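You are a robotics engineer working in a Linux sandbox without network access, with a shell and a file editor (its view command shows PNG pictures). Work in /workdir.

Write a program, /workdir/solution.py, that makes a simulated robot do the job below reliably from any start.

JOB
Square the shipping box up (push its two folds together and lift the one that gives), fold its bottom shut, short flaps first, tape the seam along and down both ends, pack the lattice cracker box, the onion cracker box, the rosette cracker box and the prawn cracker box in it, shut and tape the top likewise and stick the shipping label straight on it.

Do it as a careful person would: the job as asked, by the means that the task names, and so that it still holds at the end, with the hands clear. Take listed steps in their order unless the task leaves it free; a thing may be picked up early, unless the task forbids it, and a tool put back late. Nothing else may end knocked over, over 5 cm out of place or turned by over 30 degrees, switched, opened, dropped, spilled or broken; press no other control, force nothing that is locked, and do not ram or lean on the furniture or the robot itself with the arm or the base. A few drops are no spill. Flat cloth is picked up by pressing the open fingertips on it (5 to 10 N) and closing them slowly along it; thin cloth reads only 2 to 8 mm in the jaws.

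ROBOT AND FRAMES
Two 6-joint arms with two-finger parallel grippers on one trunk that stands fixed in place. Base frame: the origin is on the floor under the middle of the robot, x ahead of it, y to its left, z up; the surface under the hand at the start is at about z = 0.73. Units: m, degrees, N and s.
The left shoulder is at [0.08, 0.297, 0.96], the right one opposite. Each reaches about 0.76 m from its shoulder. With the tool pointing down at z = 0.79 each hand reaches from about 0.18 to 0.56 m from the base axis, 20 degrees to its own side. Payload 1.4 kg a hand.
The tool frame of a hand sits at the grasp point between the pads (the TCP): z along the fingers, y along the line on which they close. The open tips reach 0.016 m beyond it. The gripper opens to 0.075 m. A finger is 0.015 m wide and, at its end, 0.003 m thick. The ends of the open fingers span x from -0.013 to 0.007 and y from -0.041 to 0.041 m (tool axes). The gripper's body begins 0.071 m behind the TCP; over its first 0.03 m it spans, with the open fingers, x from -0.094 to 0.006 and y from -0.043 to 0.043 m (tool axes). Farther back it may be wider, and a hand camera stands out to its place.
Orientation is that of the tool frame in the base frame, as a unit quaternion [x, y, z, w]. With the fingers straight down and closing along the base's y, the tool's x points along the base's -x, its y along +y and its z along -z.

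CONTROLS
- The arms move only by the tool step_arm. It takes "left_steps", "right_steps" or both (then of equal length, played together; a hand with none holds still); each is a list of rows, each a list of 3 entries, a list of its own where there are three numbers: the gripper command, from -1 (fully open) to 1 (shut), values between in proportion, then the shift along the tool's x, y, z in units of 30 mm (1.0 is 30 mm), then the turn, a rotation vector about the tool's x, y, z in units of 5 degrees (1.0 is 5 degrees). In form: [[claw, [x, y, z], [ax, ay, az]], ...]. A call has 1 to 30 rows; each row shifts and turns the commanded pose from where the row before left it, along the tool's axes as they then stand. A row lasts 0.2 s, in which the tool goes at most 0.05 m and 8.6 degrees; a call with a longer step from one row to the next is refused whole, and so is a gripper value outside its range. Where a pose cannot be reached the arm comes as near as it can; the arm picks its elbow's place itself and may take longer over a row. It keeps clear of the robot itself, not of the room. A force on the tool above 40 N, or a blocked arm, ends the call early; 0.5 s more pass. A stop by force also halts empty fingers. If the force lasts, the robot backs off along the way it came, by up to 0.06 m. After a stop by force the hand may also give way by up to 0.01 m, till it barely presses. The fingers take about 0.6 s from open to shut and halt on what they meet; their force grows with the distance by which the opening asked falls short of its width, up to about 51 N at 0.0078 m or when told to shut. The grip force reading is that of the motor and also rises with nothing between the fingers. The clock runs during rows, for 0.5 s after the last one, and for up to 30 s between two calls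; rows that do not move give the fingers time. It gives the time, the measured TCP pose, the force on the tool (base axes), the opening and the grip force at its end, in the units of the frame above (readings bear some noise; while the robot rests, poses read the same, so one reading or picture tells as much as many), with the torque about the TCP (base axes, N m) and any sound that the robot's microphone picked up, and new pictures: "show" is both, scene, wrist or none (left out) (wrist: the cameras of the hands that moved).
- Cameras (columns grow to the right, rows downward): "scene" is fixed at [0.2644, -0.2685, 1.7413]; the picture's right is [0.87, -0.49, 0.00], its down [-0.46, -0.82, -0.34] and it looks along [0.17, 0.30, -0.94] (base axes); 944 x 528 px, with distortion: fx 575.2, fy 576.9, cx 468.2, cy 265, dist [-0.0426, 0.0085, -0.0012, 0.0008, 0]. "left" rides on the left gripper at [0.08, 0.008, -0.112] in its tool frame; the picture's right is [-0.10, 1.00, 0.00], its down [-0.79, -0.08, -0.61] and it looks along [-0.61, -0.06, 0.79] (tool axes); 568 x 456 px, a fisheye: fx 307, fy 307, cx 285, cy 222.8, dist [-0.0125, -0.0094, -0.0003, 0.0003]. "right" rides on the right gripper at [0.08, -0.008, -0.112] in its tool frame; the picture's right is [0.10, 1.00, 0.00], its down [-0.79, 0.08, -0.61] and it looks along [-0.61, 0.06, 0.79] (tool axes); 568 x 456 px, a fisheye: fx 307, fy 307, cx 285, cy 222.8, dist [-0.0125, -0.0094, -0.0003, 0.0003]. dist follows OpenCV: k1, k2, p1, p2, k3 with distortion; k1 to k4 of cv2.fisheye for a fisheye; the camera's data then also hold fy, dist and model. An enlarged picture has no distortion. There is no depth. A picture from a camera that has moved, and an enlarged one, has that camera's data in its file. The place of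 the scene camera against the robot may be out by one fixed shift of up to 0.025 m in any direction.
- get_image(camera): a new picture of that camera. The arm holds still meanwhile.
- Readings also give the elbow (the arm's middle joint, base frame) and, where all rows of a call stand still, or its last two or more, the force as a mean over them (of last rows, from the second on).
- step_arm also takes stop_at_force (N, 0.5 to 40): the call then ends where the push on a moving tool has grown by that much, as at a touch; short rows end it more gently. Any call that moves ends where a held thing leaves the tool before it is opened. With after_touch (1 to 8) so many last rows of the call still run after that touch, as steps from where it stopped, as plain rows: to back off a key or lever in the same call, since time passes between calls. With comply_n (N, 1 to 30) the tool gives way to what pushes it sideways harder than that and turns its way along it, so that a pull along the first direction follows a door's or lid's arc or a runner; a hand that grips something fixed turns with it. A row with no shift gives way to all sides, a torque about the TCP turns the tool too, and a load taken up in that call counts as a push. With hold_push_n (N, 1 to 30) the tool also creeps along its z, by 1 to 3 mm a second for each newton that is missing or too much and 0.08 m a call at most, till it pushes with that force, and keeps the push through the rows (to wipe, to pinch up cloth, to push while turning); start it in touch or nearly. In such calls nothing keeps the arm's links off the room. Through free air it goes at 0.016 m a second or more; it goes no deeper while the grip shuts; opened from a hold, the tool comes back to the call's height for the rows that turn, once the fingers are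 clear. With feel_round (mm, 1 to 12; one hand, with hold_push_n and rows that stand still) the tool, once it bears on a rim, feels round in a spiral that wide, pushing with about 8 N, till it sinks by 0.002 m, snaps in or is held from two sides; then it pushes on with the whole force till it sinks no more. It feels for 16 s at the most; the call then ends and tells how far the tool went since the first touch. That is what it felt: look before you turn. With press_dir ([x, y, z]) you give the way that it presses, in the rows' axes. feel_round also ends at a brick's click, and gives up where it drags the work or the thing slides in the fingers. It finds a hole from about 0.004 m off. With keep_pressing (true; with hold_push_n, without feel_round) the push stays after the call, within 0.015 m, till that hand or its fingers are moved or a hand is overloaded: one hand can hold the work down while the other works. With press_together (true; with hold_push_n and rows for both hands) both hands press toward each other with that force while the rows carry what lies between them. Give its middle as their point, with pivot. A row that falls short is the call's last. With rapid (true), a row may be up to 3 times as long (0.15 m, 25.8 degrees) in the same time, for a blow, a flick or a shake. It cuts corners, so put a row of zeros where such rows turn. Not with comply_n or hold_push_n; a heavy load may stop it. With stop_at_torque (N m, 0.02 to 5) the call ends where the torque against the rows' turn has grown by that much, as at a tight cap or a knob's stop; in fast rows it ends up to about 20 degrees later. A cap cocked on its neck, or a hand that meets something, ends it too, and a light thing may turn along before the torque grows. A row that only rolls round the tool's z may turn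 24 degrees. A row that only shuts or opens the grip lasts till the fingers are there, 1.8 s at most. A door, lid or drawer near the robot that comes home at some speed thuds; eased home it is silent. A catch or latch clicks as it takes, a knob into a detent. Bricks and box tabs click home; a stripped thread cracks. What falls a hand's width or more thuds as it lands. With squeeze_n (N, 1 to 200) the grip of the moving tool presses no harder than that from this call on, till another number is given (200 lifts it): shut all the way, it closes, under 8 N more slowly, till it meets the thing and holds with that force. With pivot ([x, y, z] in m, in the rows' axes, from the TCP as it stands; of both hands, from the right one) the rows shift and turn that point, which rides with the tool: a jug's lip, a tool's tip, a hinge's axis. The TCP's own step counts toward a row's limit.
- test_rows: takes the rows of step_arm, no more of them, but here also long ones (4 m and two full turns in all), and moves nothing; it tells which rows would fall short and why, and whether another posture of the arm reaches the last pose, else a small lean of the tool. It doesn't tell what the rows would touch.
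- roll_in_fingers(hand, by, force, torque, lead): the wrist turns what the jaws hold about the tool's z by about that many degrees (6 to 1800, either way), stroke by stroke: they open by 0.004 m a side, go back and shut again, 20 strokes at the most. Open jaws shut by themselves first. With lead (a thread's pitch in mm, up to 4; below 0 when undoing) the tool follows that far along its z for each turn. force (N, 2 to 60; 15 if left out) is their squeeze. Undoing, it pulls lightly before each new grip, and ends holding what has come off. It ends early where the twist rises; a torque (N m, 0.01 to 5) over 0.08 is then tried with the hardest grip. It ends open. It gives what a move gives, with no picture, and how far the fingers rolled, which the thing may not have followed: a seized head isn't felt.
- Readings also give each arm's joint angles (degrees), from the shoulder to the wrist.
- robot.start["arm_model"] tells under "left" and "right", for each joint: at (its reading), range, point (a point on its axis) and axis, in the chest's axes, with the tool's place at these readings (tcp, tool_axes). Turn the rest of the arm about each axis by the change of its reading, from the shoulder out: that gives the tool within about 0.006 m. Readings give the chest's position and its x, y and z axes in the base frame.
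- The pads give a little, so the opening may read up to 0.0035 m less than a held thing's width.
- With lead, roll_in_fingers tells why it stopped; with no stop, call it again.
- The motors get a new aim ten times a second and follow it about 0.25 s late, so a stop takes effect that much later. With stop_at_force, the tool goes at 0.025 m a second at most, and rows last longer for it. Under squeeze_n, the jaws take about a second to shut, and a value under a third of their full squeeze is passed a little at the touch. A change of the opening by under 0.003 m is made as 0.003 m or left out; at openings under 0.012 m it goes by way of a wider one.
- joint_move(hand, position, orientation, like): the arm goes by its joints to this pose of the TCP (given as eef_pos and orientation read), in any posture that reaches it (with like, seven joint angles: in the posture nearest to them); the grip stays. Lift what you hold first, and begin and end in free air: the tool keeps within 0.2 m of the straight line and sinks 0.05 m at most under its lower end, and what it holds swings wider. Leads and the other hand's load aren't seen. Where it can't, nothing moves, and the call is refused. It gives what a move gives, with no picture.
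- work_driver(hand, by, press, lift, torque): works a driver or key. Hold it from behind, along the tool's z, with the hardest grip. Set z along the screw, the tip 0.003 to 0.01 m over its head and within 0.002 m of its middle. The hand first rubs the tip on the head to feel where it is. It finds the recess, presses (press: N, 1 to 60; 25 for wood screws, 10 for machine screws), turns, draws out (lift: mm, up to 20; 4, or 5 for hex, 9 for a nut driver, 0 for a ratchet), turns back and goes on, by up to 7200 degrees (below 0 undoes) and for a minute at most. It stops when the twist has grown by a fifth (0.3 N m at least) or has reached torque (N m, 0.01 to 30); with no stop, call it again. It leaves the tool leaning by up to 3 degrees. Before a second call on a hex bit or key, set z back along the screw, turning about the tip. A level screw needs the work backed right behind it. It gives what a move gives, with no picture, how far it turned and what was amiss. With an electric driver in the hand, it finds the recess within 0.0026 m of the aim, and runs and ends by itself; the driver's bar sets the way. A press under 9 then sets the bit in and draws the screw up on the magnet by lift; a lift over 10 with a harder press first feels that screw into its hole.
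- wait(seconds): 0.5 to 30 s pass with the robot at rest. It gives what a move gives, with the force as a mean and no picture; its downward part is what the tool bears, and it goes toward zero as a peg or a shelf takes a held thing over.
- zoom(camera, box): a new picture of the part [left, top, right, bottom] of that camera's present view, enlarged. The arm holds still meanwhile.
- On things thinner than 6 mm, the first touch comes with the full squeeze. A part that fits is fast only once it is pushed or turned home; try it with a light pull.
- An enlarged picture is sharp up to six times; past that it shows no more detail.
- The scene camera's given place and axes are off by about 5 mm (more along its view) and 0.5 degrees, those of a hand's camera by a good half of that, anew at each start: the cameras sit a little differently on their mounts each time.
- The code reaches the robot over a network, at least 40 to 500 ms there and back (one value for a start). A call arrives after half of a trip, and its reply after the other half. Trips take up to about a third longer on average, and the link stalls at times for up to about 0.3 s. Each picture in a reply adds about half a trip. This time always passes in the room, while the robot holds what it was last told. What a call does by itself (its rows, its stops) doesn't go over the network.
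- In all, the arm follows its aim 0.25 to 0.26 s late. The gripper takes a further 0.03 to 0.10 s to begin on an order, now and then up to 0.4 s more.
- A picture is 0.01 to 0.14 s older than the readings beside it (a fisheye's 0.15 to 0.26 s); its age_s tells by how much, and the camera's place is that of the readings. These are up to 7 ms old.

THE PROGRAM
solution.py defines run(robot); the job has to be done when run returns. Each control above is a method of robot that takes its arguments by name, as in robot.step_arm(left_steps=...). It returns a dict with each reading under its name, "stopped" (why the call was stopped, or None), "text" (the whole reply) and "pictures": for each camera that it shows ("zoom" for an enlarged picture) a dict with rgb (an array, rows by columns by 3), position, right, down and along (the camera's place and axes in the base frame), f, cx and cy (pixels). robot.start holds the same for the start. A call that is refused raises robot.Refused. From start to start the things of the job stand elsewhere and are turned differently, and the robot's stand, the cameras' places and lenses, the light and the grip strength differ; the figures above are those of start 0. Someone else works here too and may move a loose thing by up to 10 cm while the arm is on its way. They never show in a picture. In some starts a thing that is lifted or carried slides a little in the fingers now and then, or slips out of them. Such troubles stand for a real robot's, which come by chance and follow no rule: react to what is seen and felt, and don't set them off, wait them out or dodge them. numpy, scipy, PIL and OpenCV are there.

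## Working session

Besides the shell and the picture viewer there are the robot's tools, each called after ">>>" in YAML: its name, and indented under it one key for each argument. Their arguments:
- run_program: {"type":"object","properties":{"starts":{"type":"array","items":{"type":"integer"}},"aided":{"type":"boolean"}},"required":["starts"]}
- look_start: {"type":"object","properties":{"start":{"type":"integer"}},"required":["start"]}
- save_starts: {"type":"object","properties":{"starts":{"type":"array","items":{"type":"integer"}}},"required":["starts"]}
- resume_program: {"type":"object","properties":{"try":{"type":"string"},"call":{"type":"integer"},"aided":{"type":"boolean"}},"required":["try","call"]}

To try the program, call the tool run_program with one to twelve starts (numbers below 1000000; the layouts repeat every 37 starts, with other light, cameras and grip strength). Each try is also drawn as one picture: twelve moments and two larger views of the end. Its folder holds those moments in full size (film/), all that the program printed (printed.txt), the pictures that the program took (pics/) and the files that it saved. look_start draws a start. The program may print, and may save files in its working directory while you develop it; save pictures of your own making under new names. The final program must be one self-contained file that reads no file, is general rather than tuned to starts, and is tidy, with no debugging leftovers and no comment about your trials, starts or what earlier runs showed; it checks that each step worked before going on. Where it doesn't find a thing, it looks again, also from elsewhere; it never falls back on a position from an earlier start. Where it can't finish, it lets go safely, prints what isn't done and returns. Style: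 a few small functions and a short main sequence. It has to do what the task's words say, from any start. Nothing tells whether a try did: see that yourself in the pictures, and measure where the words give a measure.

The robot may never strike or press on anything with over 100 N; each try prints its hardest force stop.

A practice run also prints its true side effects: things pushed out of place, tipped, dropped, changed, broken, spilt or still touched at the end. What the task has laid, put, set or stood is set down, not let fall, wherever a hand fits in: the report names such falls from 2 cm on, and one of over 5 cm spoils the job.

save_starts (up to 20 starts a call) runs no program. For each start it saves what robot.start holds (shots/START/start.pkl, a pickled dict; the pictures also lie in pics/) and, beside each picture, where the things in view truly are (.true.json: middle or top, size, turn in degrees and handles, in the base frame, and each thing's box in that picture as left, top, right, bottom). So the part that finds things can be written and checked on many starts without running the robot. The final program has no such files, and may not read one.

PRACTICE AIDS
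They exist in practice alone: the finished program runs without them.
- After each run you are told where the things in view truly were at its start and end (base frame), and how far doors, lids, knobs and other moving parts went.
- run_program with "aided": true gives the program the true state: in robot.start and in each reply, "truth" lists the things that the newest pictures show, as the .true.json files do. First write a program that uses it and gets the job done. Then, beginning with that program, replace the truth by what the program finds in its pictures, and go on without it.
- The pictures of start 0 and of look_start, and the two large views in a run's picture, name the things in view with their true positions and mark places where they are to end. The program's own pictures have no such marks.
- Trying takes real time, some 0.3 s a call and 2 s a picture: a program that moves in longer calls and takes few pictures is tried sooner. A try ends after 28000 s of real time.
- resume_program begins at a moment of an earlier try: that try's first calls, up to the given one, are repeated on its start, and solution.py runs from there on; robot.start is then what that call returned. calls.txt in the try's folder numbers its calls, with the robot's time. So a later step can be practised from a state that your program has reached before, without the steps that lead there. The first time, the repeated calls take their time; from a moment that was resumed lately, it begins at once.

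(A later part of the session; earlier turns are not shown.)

>>> run_program:
  starts: [0,3,19,25,29]
  aided: true

```text
start 0: the program ran to its end; ended at 315 s after 187 calls; force stops 0; side effects: none; picture: runs/087_start0/film.png
truly, at the start (base frame, m): shipping box middle [0.4, -0.038, 0.732], turned -90.0 degrees; lattice cracker box middle [0.329, 0.128, 0.749], turned 60.0 degrees; shipping box inside top [0.355, -0.038, 0.813], turned -90.0 degrees; onion cracker box middle [0.285, 0.36, 0.749], turned -170.0 degrees; rosette cracker box middle [0.394, 0.35, 0.749], turned -1.0 degrees; prawn cracker box middle [0.42, 0.261, 0.749], turned 22.0 degrees; shipping label middle [0.525, 0.212, 0.805], turned -90.0 degrees; shipping box left bottom flap middle [0.313, -0.008, 0.738], turned to 0.0 degrees (shut 90.0, open 0.0); shipping box front bottom flap middle [0.309, -0.038, 0.732], turned to 0.0 degrees (shut 90.0, open 0.0); shipping box left wall middle [0.4, -0.008, 0.738], turned to 2.0 degrees (shut 90.0, open 0.0); shipping box back bottom flap middle [0.309, -0.198, 0.741], turned to 0.0 degrees (shut 90.0, open 0.0); shipping box left top flap middle [0.487, -0.008, 0.738], turned to 0.0 degrees (shut 90.0, open 0.0); shipping box back wall middle [0.4, -0.198, 0.741], turned to 178.0 degrees (shut 90.0, open 0.0); shipping box front top flap middle [0.491, -0.038, 0.732], turned to 0.0 degrees (shut 90.0, open 0.0); shipping box back top flap middle [0.491, -0.198, 0.741], turned to 0.0 degrees (shut 90.0, open 0.0); label feeder middle [0.551, 0.212, 0.767], turned -90.0 degrees
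truly, at the end (base frame, m): shipping box middle [0.417, -0.147, 0.732], turned -95.0 degrees; lattice cracker box middle [0.331, 0.133, 0.749], turned 64.0 degrees; shipping box inside top [0.373, -0.143, 0.813], turned -95.0 degrees; onion cracker box middle [0.285, 0.36, 0.749], turned -170.0 degrees; rosette cracker box middle [0.394, 0.35, 0.749], turned -1.0 degrees; prawn cracker box middle [0.42, 0.261, 0.749], turned 22.0 degrees; shipping label middle [0.525, 0.212, 0.805], turned -90.0 degrees; shipping box back bottom flap middle [0.313, -0.299, 0.741], turned to 0.0 degrees (shut 90.0, open 0.0); shipping box back wall middle [0.404, -0.306, 0.741], turned to 178.0 degrees (shut 90.0, open 0.0); label feeder middle [0.551, 0.212, 0.767], turned -90.0 degrees; shipping box back top flap middle [0.496, -0.314, 0.741], turned to 0.4 degrees (shut 90.0, open 0.0); shipping box front bottom flap middle [0.326, -0.139, 0.732], turned to 0.0 degrees (shut 90.0, open 0.0); shipping box left bottom flap middle [0.333, -0.11, 0.738], turned to 0.3 degrees (shut 90.0, open 0.0); shipping box left wall middle [0.42, -0.117, 0.738], turned to 2.0 degrees (shut 90.0, open 0.0); shipping box left top flap middle [0.507, -0.124, 0.738], turned to 0.0 degrees (shut 90.0, open 0.0); red tape gun middle [0.418, -0.474, 0.759], turned -12.0 degrees
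truly, parts that move: shipping box left bottom flap turns from 90 (shut) to 0 (open) degrees: 0 at the start, 0 to 0.4 on the way, 0.3 at the end; shipping box front bottom flap turns from 90 (shut) to 0 (open) degrees: 0 at the start, -0.1 to 0 on the way, 0 at the end; shipping box left wall turns from 90 (shut) to 0 (open) degrees: 2 at the start, 2 to 2 on the way, 2 at the end; shipping box back bottom flap turns from 90 (shut) to 0 (open) degrees: 0 at the start, 0 to 0 on the way, 0 at the end; shipping box left top flap turns from 90 (shut) to 0 (open) degrees: 0 at the start, 0 to 0 on the way, 0 at the end; shipping box back wall turns from 90 (shut) to 0 (open) degrees: 178 at the start, 178 to 178 on the way, 178 at the end; shipping box front top flap turns from 90 (shut) to 0 (open) degrees: 0 at the start, 0 to 0.1 on the way, 0.1 at the end; shipping box back top flap turns from 90 (shut) to 0 (open) degrees: 0 at the start, 0 to 0.5 on the way, 0.4 at the end

start 3: the program ran to its end; ended at 283 s after 158 calls; force stops 1, the hardest at 40 N; side effects: none; picture: runs/087_start3/film.png
truly, at the start (base frame, m): shipping box middle [0.496, -0.051, 0.732], turned -70.0 degrees; lattice cracker box middle [0.39, 0.188, 0.749], turned -113.0 degrees; shipping box inside top [0.454, -0.066, 0.813], turned -70.0 degrees; onion cracker box middle [0.387, 0.364, 0.749], turned -160.0 degrees; rosette cracker box middle [0.508, 0.14, 0.749], turned 65.0 degrees; prawn cracker box middle [0.522, 0.268, 0.749], turned 59.0 degrees; shipping label middle [0.644, 0.243, 0.805], turned -107.0 degrees; shipping box left bottom flap middle [0.404, -0.052, 0.738], turned to 0.0 degrees (shut 90.0, open 0.0); shipping box front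 bottom flap middle [0.41, -0.082, 0.732], turned to 0.0 degrees (shut 90.0, open 0.0); shipping box left wall middle [0.486, -0.022, 0.738], turned to 2.0 degrees (shut 90.0, open 0.0); shipping box back bottom flap middle [0.465, -0.232, 0.741], turned to 0.0 degrees (shut 90.0, open 0.0); shipping box left top flap middle [0.568, 0.007, 0.738], turned to 0.0 degrees (shut 90.0, open 0.0); shipping box front top flap middle [0.582, -0.02, 0.732], turned to 0.0 degrees (shut 90.0, open 0.0); label feeder middle [0.669, 0.235, 0.767], turned -107.0 degrees; shipping box back wall middle [0.55, -0.201, 0.741], turned to 178.0 degrees (shut 90.0, open 0.0); shipping box back top flap middle [0.636, -0.17, 0.741], turned to 0.0 degrees (shut 90.0, open 0.0)
truly, at the end (base frame, m): shipping box middle [0.497, -0.053, 0.732], turned -66.0 degrees; lattice cracker box middle [0.39, 0.188, 0.749], turned -113.0 degrees; shipping box inside top [0.456, -0.071, 0.814], turned -66.0 degrees; onion cracker box middle [0.387, 0.364, 0.749], turned -160.0 degrees; rosette cracker box middle [0.508, 0.14, 0.749], turned 65.0 degrees; prawn cracker box middle [0.522, 0.268, 0.749], turned 59.0 degrees; shipping label middle [0.644, 0.243, 0.805], turned -107.0 degrees; shipping box right wall middle [0.572, -0.227, 0.735], turned to 2.0 degrees (shut 90.0, open 0.0); shipping box left wall middle [0.485, -0.025, 0.738], turned to 2.0 degrees (shut 90.0, open 0.0); red tape gun middle [0.565, -0.462, 0.759], turned -5.0 degrees; shipping box left bottom flap middle [0.404, -0.06, 0.738], turned to 0.4 degrees (shut 90.0, open 0.0); shipping box right bottom flap middle [0.492, -0.262, 0.735], turned to 0.0 degrees (shut 90.0, open 0.0); shipping box back wall middle [0.56, -0.2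, 0.741], turned to 178.0 degrees (shut 90.0, open 0.0); shipping box left top flap middle [0.565, 0.01, 0.738], turned to 0.0 degrees (shut 90.0, open 0.0); shipping box front bottom flap middle [0.413, -0.089, 0.732], turned to -0.0 degrees (shut 90.0, open 0.0); shipping box back bottom flap middle [0.477, -0.236, 0.741], turned to 0.0 degrees (shut 90.0, open 0.0)
truly, parts that move: shipping box left bottom flap turns from 90 (shut) to 0 (open) degrees: 0 at the start, 0 to 0.5 on the way, 0.4 at the end; shipping box front bottom flap turns from 90 (shut) to 0 (open) degrees: 0 at the start, -0.1 to 0 on the way, -0 at the end; shipping box left wall turns from 90 (shut) to 0 (open) degrees: 2 at the start, 2 to 2 on the way, 2 at the end; shipping box back bottom flap turns from 90 (shut) to 0 (open) degrees: 0 at the start, 0 to 0 on the way, 0 at the end; shipping box left top flap turns from 90 (shut) to 0 (open) degrees: 0 at the start, 0 to 0 on the way, 0 at the end; shipping box front top flap turns from 90 (shut) to 0 (open) degrees: 0 at the start, 0 to 0.1 on the way, 0.1 at the end; shipping box back wall turns from 90 (shut) to 0 (open) degrees: 178 at the start, 178 to 178 on the way, 178 at the end; shipping box back top flap turns from 90 (shut) to 0 (open) degrees: 0 at the start, 0 to 0.4 on the way, 0.4 at the end

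start 19: the program ran to its end; ended at 76 s after 34 calls; force stops 0; side effects: none; picture: runs/087_start19/film.png
truly, at the start (base frame, m): shipping box middle [0.388, -0.123, 0.732], turned -81.0 degrees; lattice cracker box middle [0.28, 0.081, 0.749], turned 32.0 degrees; shipping box inside top [0.344, -0.13, 0.813], turned -81.0 degrees; onion cracker box middle [0.288, 0.245, 0.749], turned 170.0 degrees; rosette cracker box middle [0.402, 0.075, 0.749], turned 161.0 degrees; prawn cracker box middle [0.385, 0.21, 0.749], turned -86.0 degrees; shipping label middle [0.494, 0.203, 0.805], turned -71.0 degrees; shipping box left bottom flap middle [0.297, -0.106, 0.738], turned to 0.0 degrees (shut 90.0, open 0.0); shipping box front bottom flap middle [0.298, -0.137, 0.732], turned to 0.0 degrees (shut 90.0, open 0.0); shipping box left wall middle [0.384, -0.093, 0.738], turned to 2.0 degrees (shut 90.0, open 0.0); shipping box left top flap middle [0.47, -0.08, 0.738], turned to 0.0 degrees (shut 90.0, open 0.0); shipping box front top flap middle [0.478, -0.109, 0.732], turned to 0.0 degrees (shut 90.0, open 0.0); shipping box back bottom flap middle [0.322, -0.295, 0.741], turned to 0.0 degrees (shut 90.0, open 0.0); label feeder middle [0.519, 0.212, 0.767], turned -71.0 degrees; shipping box back wall middle [0.412, -0.281, 0.741], turned to 178.0 degrees (shut 90.0, open 0.0); shipping box back top flap middle [0.503, -0.267, 0.741], turned to 0.0 degrees (shut 90.0, open 0.0)
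truly, at the end (base frame, m): lattice cracker box middle [0.28, 0.081, 0.749], turned 32.0 degrees; shipping box inside top [0.344, -0.13, 0.813], turned -81.0 degrees; onion cracker box middle [0.288, 0.245, 0.749], turned 170.0 degrees; rosette cracker box middle [0.402, 0.075, 0.749], turned 161.0 degrees; prawn cracker box middle [0.385, 0.21, 0.749], turned -86.0 degrees; shipping label middle [0.494, 0.203, 0.805], turned -71.0 degrees; shipping box back bottom flap middle [0.322, -0.295, 0.741], turned to 0.0 degrees (shut 90.0, open 0.0); shipping box right bottom flap middle [0.331, -0.324, 0.735], turned to -0.0 degrees (shut 90.0, open 0.0); shipping box back wall middle [0.412, -0.281, 0.741], turned to 178.0 degrees (shut 90.0, open 0.0); shipping box front bottom flap middle [0.298, -0.137, 0.732], turned to 0.0 degrees (shut 90.0, open 0.0); shipping box left bottom flap middle [0.297, -0.106, 0.738], turned to 0.0 degrees (shut 90.0, open 0.0); red tape gun middle [0.426, -0.467, 0.759], turned -3.0 degrees; shipping box back top flap middle [0.503, -0.267, 0.741], turned to 0.0 degrees (shut 90.0, open 0.0); shipping box left wall middle [0.384, -0.093, 0.738], turned to 2.0 degrees (shut 90.0, open 0.0); shipping box front top flap middle [0.478, -0.109, 0.732], turned to 0.0 degrees (shut 90.0, open 0.0); shipping box left top flap middle [0.47, -0.08, 0.738], turned to 0.0 degrees (shut 90.0, open 0.0)
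truly, parts that move: shipping box left bottom flap turns from 90 (shut) to 0 (open) degrees: 0 at the start, 0 to 0 on the way, 0 at the end; shipping box front bottom flap turns from 90 (shut) to 0 (open) degrees: 0 at the start, 0 to 0 on the way, 0 at the end; shipping box left wall turns from 90 (shut) to 0 (open) degrees: 2 at the start, 2 to 2 on the way, 2 at the end; shipping box left top flap turns from 90 (shut) to 0 (open) degrees: 0 at the start, 0 to 0 on the way, 0 at the end; shipping box front top flap turns from 90 (shut) to 0 (open) degrees: 0 at the start, 0 to 0 on the way, 0 at the end; shipping box back bottom flap turns from 90 (shut) to 0 (open) degrees: 0 at the start, 0 to 0 on the way, 0 at the end; shipping box back wall turns from 90 (shut) to 0 (open) degrees: 178 at the start, 178 to 178 on the way, 178 at the end; shipping box back top flap turns from 90 (shut) to 0 (open) degrees: 0 at the start, 0 to 0 on the way, 0 at the end

start 25: the program ran to its end; ended at 327 s after 147 calls; force stops 0; side effects: order carton front bottom is still touched; picture: runs/087_start25/film.png
truly, at the start (base frame, m): shipping box middle [0.487, -0.078, 0.732], turned -96.0 degrees; lattice cracker box middle [0.438, 0.198, 0.749], turned -59.0 degrees; shipping box inside top [0.443, -0.074, 0.813], turned -96.0 degrees; onion cracker box middle [0.428, 0.38, 0.749], turned -116.0 degrees; rosette cracker box middle [0.608, 0.143, 0.749], turned 148.0 degrees; prawn cracker box middle [0.547, 0.274, 0.749], turned -74.0 degrees; shipping label middle [0.665, 0.283, 0.805], turned -54.0 degrees; shipping box left bottom flap middle [0.403, -0.04, 0.738], turned to 0.0 degrees (shut 90.0, open 0.0); shipping box front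 bottom flap middle [0.396, -0.069, 0.732], turned to 0.0 degrees (shut 90.0, open 0.0); shipping box back bottom flap middle [0.381, -0.229, 0.741], turned to 0.0 degrees (shut 90.0, open 0.0); shipping box left wall middle [0.49, -0.048, 0.738], turned to 2.0 degrees (shut 90.0, open 0.0); shipping box back wall middle [0.472, -0.238, 0.741], turned to 178.0 degrees (shut 90.0, open 0.0); label feeder middle [0.686, 0.298, 0.767], turned -54.0 degrees; shipping box left top flap middle [0.577, -0.057, 0.738], turned to 0.0 degrees (shut 90.0, open 0.0); shipping box front top flap middle [0.578, -0.087, 0.732], turned to 0.0 degrees (shut 90.0, open 0.0); shipping box back top flap middle [0.562, -0.247, 0.741], turned to 0.0 degrees (shut 90.0, open 0.0)
truly, at the end (base frame, m): shipping box middle [0.369, -0.056, 0.862], turned -95.0 degrees; lattice cracker box middle [0.438, 0.198, 0.749], turned -59.0 degrees; shipping box inside top [0.451, -0.063, 0.906], turned -95.0 degrees; onion cracker box middle [0.428, 0.38, 0.749], turned -116.0 degrees; rosette cracker box middle [0.608, 0.143, 0.749], turned 148.0 degrees; prawn cracker box middle [0.547, 0.274, 0.749], turned -74.0 degrees; shipping label middle [0.665, 0.283, 0.805], turned -54.0 degrees; shipping box front bottom flap middle [0.37, -0.056, 0.953], turned to -0.1 degrees (shut 90.0, open 0.0); shipping box left bottom flap middle [0.46, 0.042, 0.949], turned to -1.3 degrees (shut 90.0, open 0.0); shipping box right bottom flap middle [0.444, -0.164, 0.872], turned to 153.5 degrees (shut 90.0, open 0.0); shipping box right wall middle [0.441, -0.181, 0.862], turned to 84.6 degrees (shut 90.0, open 0.0); shipping box left wall middle [0.459, 0.042, 0.862], turned to 84.6 degrees (shut 90.0, open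 0.0); shipping box back bottom flap middle [0.532, -0.084, 0.953], turned to -1.3 degrees (shut 90.0, open 0.0); shipping box front top flap middle [0.37, -0.056, 0.77], turned to 1.4 degrees (shut 90.0, open 0.0); shipping box back wall middle [0.531, -0.084, 0.862], turned to 95.4 degrees (shut 90.0, open 0.0); shipping box left top flap middle [0.459, 0.042, 0.774], turned to -1.0 degrees (shut 90.0, open 0.0)
truly, parts that move: shipping box left bottom flap turns from 90 (shut) to 0 (open) degrees: 0 at the start, -1.7 to 0.5 on the way, -1.3 at the end; shipping box front bottom flap turns from 90 (shut) to 0 (open) degrees: 0 at the start, -3.9 to 0.1 on the way, -0.1 at the end; shipping box back bottom flap turns from 90 (shut) to 0 (open) degrees: 0 at the start, -4.6 to 1.4 on the way, -1.3 at the end; shipping box left wall turns from 90 (shut) to 0 (open) degrees: 2 at the start, 2 to 119.8 on the way, 84.6 at the end; shipping box back wall turns from 90 (shut) to 0 (open) degrees: 178 at the start, 60.2 to 178 on the way, 95.4 at the end; shipping box left top flap turns from 90 (shut) to 0 (open) degrees: 0 at the start, -1.1 to 0.1 on the way, -1 at the end; shipping box front top flap turns from 90 (shut) to 0 (open) degrees: 0 at the start, 0 to 2.1 on the way, 1.4 at the end; shipping box back top flap turns from 90 (shut) to 0 (open) degrees: 0 at the start, 0 to 0.8 on the way, 0.1 at the end

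start 29: the program ran to its end; ended at 191 s after 75 calls; force stops 0; side effects: none; picture: runs/087_start29/film.png
truly, at the start (base frame, m): lattice cracker box middle [0.44, 0.127, 0.749], turned 135.0 degrees; shipping box inside top [0.463, -0.121, 0.813], turned -88.0 degrees; onion cracker box middle [0.45, 0.325, 0.749], turned -159.0 degrees; rosette cracker box middle [0.584, 0.082, 0.749], turned 151.0 degrees; prawn cracker box middle [0.558, 0.2, 0.749], turned 20.0 degrees; shipping label middle [0.729, 0.07, 0.805], turned -122.0 degrees; shipping box left bottom flap middle [0.419, -0.092, 0.738], turned to 0.0 degrees (shut 90.0, open 0.0); shipping box front bottom flap middle [0.417, -0.123, 0.732], turned to 0.0 degrees (shut 90.0, open 0.0); shipping box left wall middle [0.507, -0.089, 0.738], turned to 2.0 degrees (shut 90.0, open 0.0); shipping box back bottom flap middle [0.423, -0.282, 0.741], turned to 0.0 degrees (shut 90.0, open 0.0); shipping box left top flap middle [0.594, -0.085, 0.738], turned to 0.0 degrees (shut 90.0, open 0.0); shipping box back wall middle [0.515, -0.279, 0.741], turned to 178.0 degrees (shut 90.0, open 0.0); shipping box front top flap middle [0.599, -0.115, 0.732], turned to 0.0 degrees (shut 90.0, open 0.0); shipping box back top flap middle [0.606, -0.275, 0.741], turned to 0.0 degrees (shut 90.0, open 0.0)
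truly, at the end (base frame, m): shipping box middle [0.508, -0.119, 0.732], turned -88.0 degrees; lattice cracker box middle [0.44, 0.127, 0.749], turned 135.0 degrees; shipping box inside top [0.463, -0.121, 0.813], turned -88.0 degrees; onion cracker box middle [0.45, 0.325, 0.749], turned -159.0 degrees; rosette cracker box middle [0.584, 0.082, 0.749], turned 151.0 degrees; prawn cracker box middle [0.558, 0.2, 0.749], turned 20.0 degrees; shipping label middle [0.729, 0.07, 0.805], turned -122.0 degrees
truly, parts that move: shipping box left bottom flap turns from 90 (shut) to 0 (open) degrees: 0 at the start, 0 to 0 on the way, 0 at the end; shipping box front bottom flap turns from 90 (shut) to 0 (open) degrees: 0 at the start, 0 to 0 on the way, 0 at the end; shipping box left wall turns from 90 (shut) to 0 (open) degrees: 2 at the start, 2 to 2 on the way, 2 at the end; shipping box back bottom flap turns from 90 (shut) to 0 (open) degrees: 0 at the start, 0 to 0 on the way, 0 at the end; shipping box left top flap turns from 90 (shut) to 0 (open) degrees: 0 at the start, 0 to 0 on the way, 0 at the end; shipping box back wall turns from 90 (shut) to 0 (open) degrees: 178 at the start, 178 to 178 on the way, 178 at the end; shipping box front top flap turns from 90 (shut) to 0 (open) degrees: 0 at the start, 0 to 0 on the way, 0 at the end; shipping box back top flap turns from 90 (shut) to 0 (open) degrees: 0 at the start, 0 to 0 on the way, 0 at the end
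```

```bash
cd /workdir; for d in runs/087_start*; do echo "#### $d"; cat $d/log.txt | cut -c1-420; echo; done
```

```text
#### runs/087_start0
 find leaflet 1 [ 0.722 -0.115 -0.757]; find flat 1 -1,22/-1; find label 1 6,15/179; find gun 1 False; find lattice 1 4,28/-0; find onion 1 2,25/-0; find rosette 1 9,25/-1; find prawn 1 10,23/-2;  SHORT 24 right hand : row 6 (row 6: the arm would meet the robot's body; short by 0.006 m and 5.0 degrees)
 find gun 13 12,13/-5;
 [('table', '[ 0.576 -0.118  0.144]'), ('leaflet', '[ 0.721 -0.117 -0.385]'), ('flat', '6,1/0'), ('label', '7,2/179'), ('lattice', '4,2/1'), ('onion', '3,3/0'), ('rosette', '5,3/-0'), ('prawn', '7,4/-1'), ('gun', '12,10/-3')]

== survey call 43 t=94 cpu=26

 spot flat_spot (0.428,-0.124,-114) 4 find flat 2 6,-0/-0; find flat 3 6,1/-0; find flat 3 5,1/-0; find flat 3 7,0/0; find flat 3 7,0/0; find flat 3 7,1/0; find flat 3 7,1/0; find flat 3 7,1/0; find flat 3 7,1/0; find flat 3 7,1/0; find flat 3 7,1/0; find flat 3 7,1/0; find flat 3 7,1/0; find flat 3 7,1/0; find flat 3 7,1/0; find flat 3 7,1/0; find flat 3 7,1/0; find flat 3 7,1/0; find flat 3 8,2/0;
 look #186 unfold (0.408,-0.222,-90) mv 128 sh 25 [0,0,0,0] 0.45/101/3 true sh 2 [0,0,0,0] err -3,-0,31/5 FAILED
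 #186 Traceback (most recent call last):
  File "solution.py", line 1482, in run
    box = unfold(scene); save(scene, "open")
  File "solution.py", line 1217, in unfold
    box.look(0.02, 10, 2)
    ~~~~~~~~^^^^^^^^^^^^^
  File "solution.py", line 1465, in look
    try: d = _look(s, *a, **k); ok = True; return d
             ~~~~~^^^^^^^^^^^^
  File "solution.py", line 1072, in look
    raise Trouble("the box is not where it should be")
<run_path>.Trouble: the box is not where it should be


#### runs/087_start19
 find leaflet 1 [ 0.699 -0.056  2.967]; find flat 1 12,20/-0; find label 1 17,8/180; find gun 1 False; find lattice 1 16,22/-0; find onion 1 False; find rosette 1 11,12/0; find prawn 1 19,18/0;  SHORT 32 right hand : row 23 (row 23: the arm would meet the robot's body; short by 0.003 m and 5.0 degrees)

 #33   ~~~~~~~^^^^^^^^^^^^^^^^^^^^^^^^^^^^^^^^^^^^^^^^^^^^^^^^^^^^^^^^^^^^^^^^^^^^^^^^^^^^^^^^^^^^^^^^^^
  File "solution.py", line 365, in go
    self.play(ways, **options)
    ~~~~~~~~~^^^^^^^^^^^^^^^^^
  File "solution.py", line 326, in play
    done = self.send({arm: way[:30] for arm, way in aims.items()}, options)
  File "solution.py", line 341, in send
    raise Trouble("a move was refused: %s" % refusal)
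<run_path>.Trouble: a move was refused: row 1 steps farther than a row can; nothing moved


#### runs/087_start25
 find leaflet 1 [ 0.774 -0.032 -5.796]; find flat 1 3,5/1; find label 1 2,11/-0; find gun 1 [ 0.608 -0.465  9.487]; find lattice 1 False; find onion 1 -2,4/0; find rosette 1 2,13/1; find prawn 1 4,11/-0; find lattice 13 False; find lattice 3 -7,9/-0;
 [('table', '[ 0.716 -0.109  0.878]'), ('leaflet', '[ 0.759 -0.025 -5.263]'), ('flat', '-2,7/1'), ('label', '-12,12/1'), ('gun', '13,6/3'), ('onion', '-12,9/1'), ('rosette', '-8,10/1'), ('prawn', '-9,10/1'), ('lattice', '-9,9/1')]

== survey call 47 t=140 cpu=29

 spot flat_spot (0.500,-0.124,-95) 14 find flat 2 -2,7/1; find flat 2 -3,8/1; find flat 3 -3,8/1;
 look #78 unfold (0.516,-0.102,-92) mv 5 sh 26 [1,0,-0,0] 0.87/182/3 true sh 25 [0,-0,0,0] err -4,7,2/1 
== open call 78 t=208 cpu=34

 spot stand_up (0.464,-0.064,-70) 17
 look #83 stand_up (0.515,-0.102,-92) mv 1 sh 27 [1,0,-0,1] 0.78/138/3 true sh 25 [0,-0,0,0] err -4,7,3/1 
 look #99 stand_up (0.466,-0.078,-68) mv 14 sh 42 [-2,1,-0,3] 0.77/84/2 true sh 40 [0,-0,0,1] err -1,1,0/2 
== stand call 99 t=248 cpu=37

 look #102 take (0.465,-0.077,-69) mv 1 sh 42 [-2,1,-0,0] 0.68/70/2 true sh 40 [0,-0,0,1] err -2,2,0/1 
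 spot short_flap_spot (0.452,-0.064,-92) 15
 look #112 fold_short_flaps (0.419,-0.118,-95) mv 7 sh 40 [-3,1,-2,1] 0.57/66/2 true sh 39 [-1,-0,-0,1] err -1,-1,-2/-2 
 look #125 square (0.448,-0.072,-92) mv 3 sh 75 [-2,0,-1,-1] 0.80/113/3 true sh 75 [-1,1,-1,1] err -4,6,-1/1 
 look #145 bend_short_flap (0.446,-0.059,-94) mv 10 sh 88 [-1,88,0,-2] 0.63/52/3 true sh 85 [-1,154,-0,-1] err -3,11,-0/1 
 #146 aims.items()}, options)
  File "solution.py", line 333, in send
    T = np.array([arm.as_read(aim) for aim in [arm.aim] + way])
                  ~~~~~~~~~~~^^^^^
  File "solution.py", line 230, in as_read
    check(self.margin(T) > -15, "the %s hand cannot reach far enough" % self.name)
    ~~~~~^^^^^^^^^^^^^^^^^^^^^^^^^^^^^^^^^^^^^^^^^^^^^^^^^^^^^^^^^^^^^^^^^^^^^^^^^
  File "solution.py", line 26, in check
    raise Trouble(complaint)
<run_path>.Trouble: the right hand cannot reach far enough


#### runs/087_start29
 find leaflet 1 [ 0.879 -0.195 -0.423]; find flat 1 1,-13/0; find label 1 False; find gun 1 [ 0.586 -0.54  33.602]; find lattice 1 False; find onion 1 -0,-16/-0; find rosette 1 -4,-15/0; find prawn 1 7,-12/0;  SHORT 10 left hand  : row 24 (row 24: the arm would meet the robot's body; short by 0.008 m and 4.0 degrees)
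 find label 13 False; find label 3 7,-2/-4; find lattice 13 False; find lattice 3 False; find lattice 3 False; find lattice 3 False; find lattice 3 False;
 #74 Traceback (most recent call last):
  File "solution.py", line 1481, in run
    scene.survey(); log("\n", [(n, off(n, T)) for n, T in scene.at.items()]); save(scene, "survey")
    ~~~~~~~~~~~~^^
  File "solution.py", line 894, in survey
    self.find(name, views) or self.seek(name)
                              ~~~~~~~~~^^^^^^
  File "solution.py", line 908, in seek
    raise Trouble("the %s was not found" % name)
<run_path>.Trouble: the lattice was not found


#### runs/087_start3
 find leaflet 1 [ 0.724 -0.125  6.456]; find flat 1 -14,13/1; find label 1 -5,12/0; find gun 1 [ 0.481 -0.469  0.77 ]; find lattice 1 -9,8/0; find onion 1 -12,5/1; find rosette 1 -9,12/1; find prawn 1 -7,17/0;
 [('table', '[ 0.665 -0.127 -0.29 ]'), ('leaflet', '[ 0.714 -0.133  4.89 ]'), ('flat', '-4,-3/-1'), ('label', '-4,-3/0'), ('gun', '2,-8/3'), ('lattice', '-3,-1/-1'), ('onion', '-2,-1/-1'), ('rosette', '-3,-3/-0'), ('prawn', '-1,-2/0')]

== survey call 41 t=96 cpu=27

 spot flat_spot (0.500,-0.124,-69) 8 find flat 2 -4,-4/-0; find flat 2 -4,-4/0; find flat 2 -4,-4/-0; find flat 2 -3,-4/0; find flat 2 -3,-4/0; find flat 2 -4,-4/0; find flat 2 -4,-4/-0; find flat 2 -3,-3/0; find flat 2 -3,-3/0; find flat 2 -5,-5/-0; find flat 2 -5,-5/-1; find flat 2 -3,-3/0; find flat 2 -3,-3/0; find flat 2 -4,-4/-0; find flat 2 -4,-4/-1; find flat 2 -4,-5/-0; find flat 2 -4,-5/-1; find flat 2 -4,-5

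 #157 play
    done = self.send({arm: way[:30] for arm, way in aims.items()}, options)
  File "solution.py", line 348, in send
    check("left the tool" in reply["stopped"], reply["stopped"])
    ~~~~~^^^^^^^^^^^^^^^^^^^^^^^^^^^^^^^^^^^^^^^^^^^^^^^^^^^^^^^
  File "solution.py", line 26, in check
    raise Trouble(complaint)
<run_path>.Trouble: stopped in row 2 (left hand): the force on the tool passed its limit at 40 N (the readings are from after the stop); the commanded pose is now the measured one
```

```bash
cd /workdir; ls; wc -l src/*.py; cat dev/build.sh
```

```text
dev
lay.py
pics
runs
shots
solution.py
src
start0
  145 src/a_geometry.py
  256 src/b_arms.py
  297 src/c_vision.py
  212 src/d_scene.py
  105 src/e_poses.py
  245 src/f_box.py
  127 src/g_fold.py
   90 src/y_dev.py
   10 src/z_test1.py
    9 src/z_test2.py
   21 src/z_test3.py
 1517 total
#!/bin/bash
# build.sh [dev files]: src/[a-x]_*.py + the given files -> solution.py
cd /workdir/src; cat [a-x]_*.py "$@" > ../solution.py; python3 -c "import ast;ast.parse(open('../solution.py').read())"
```

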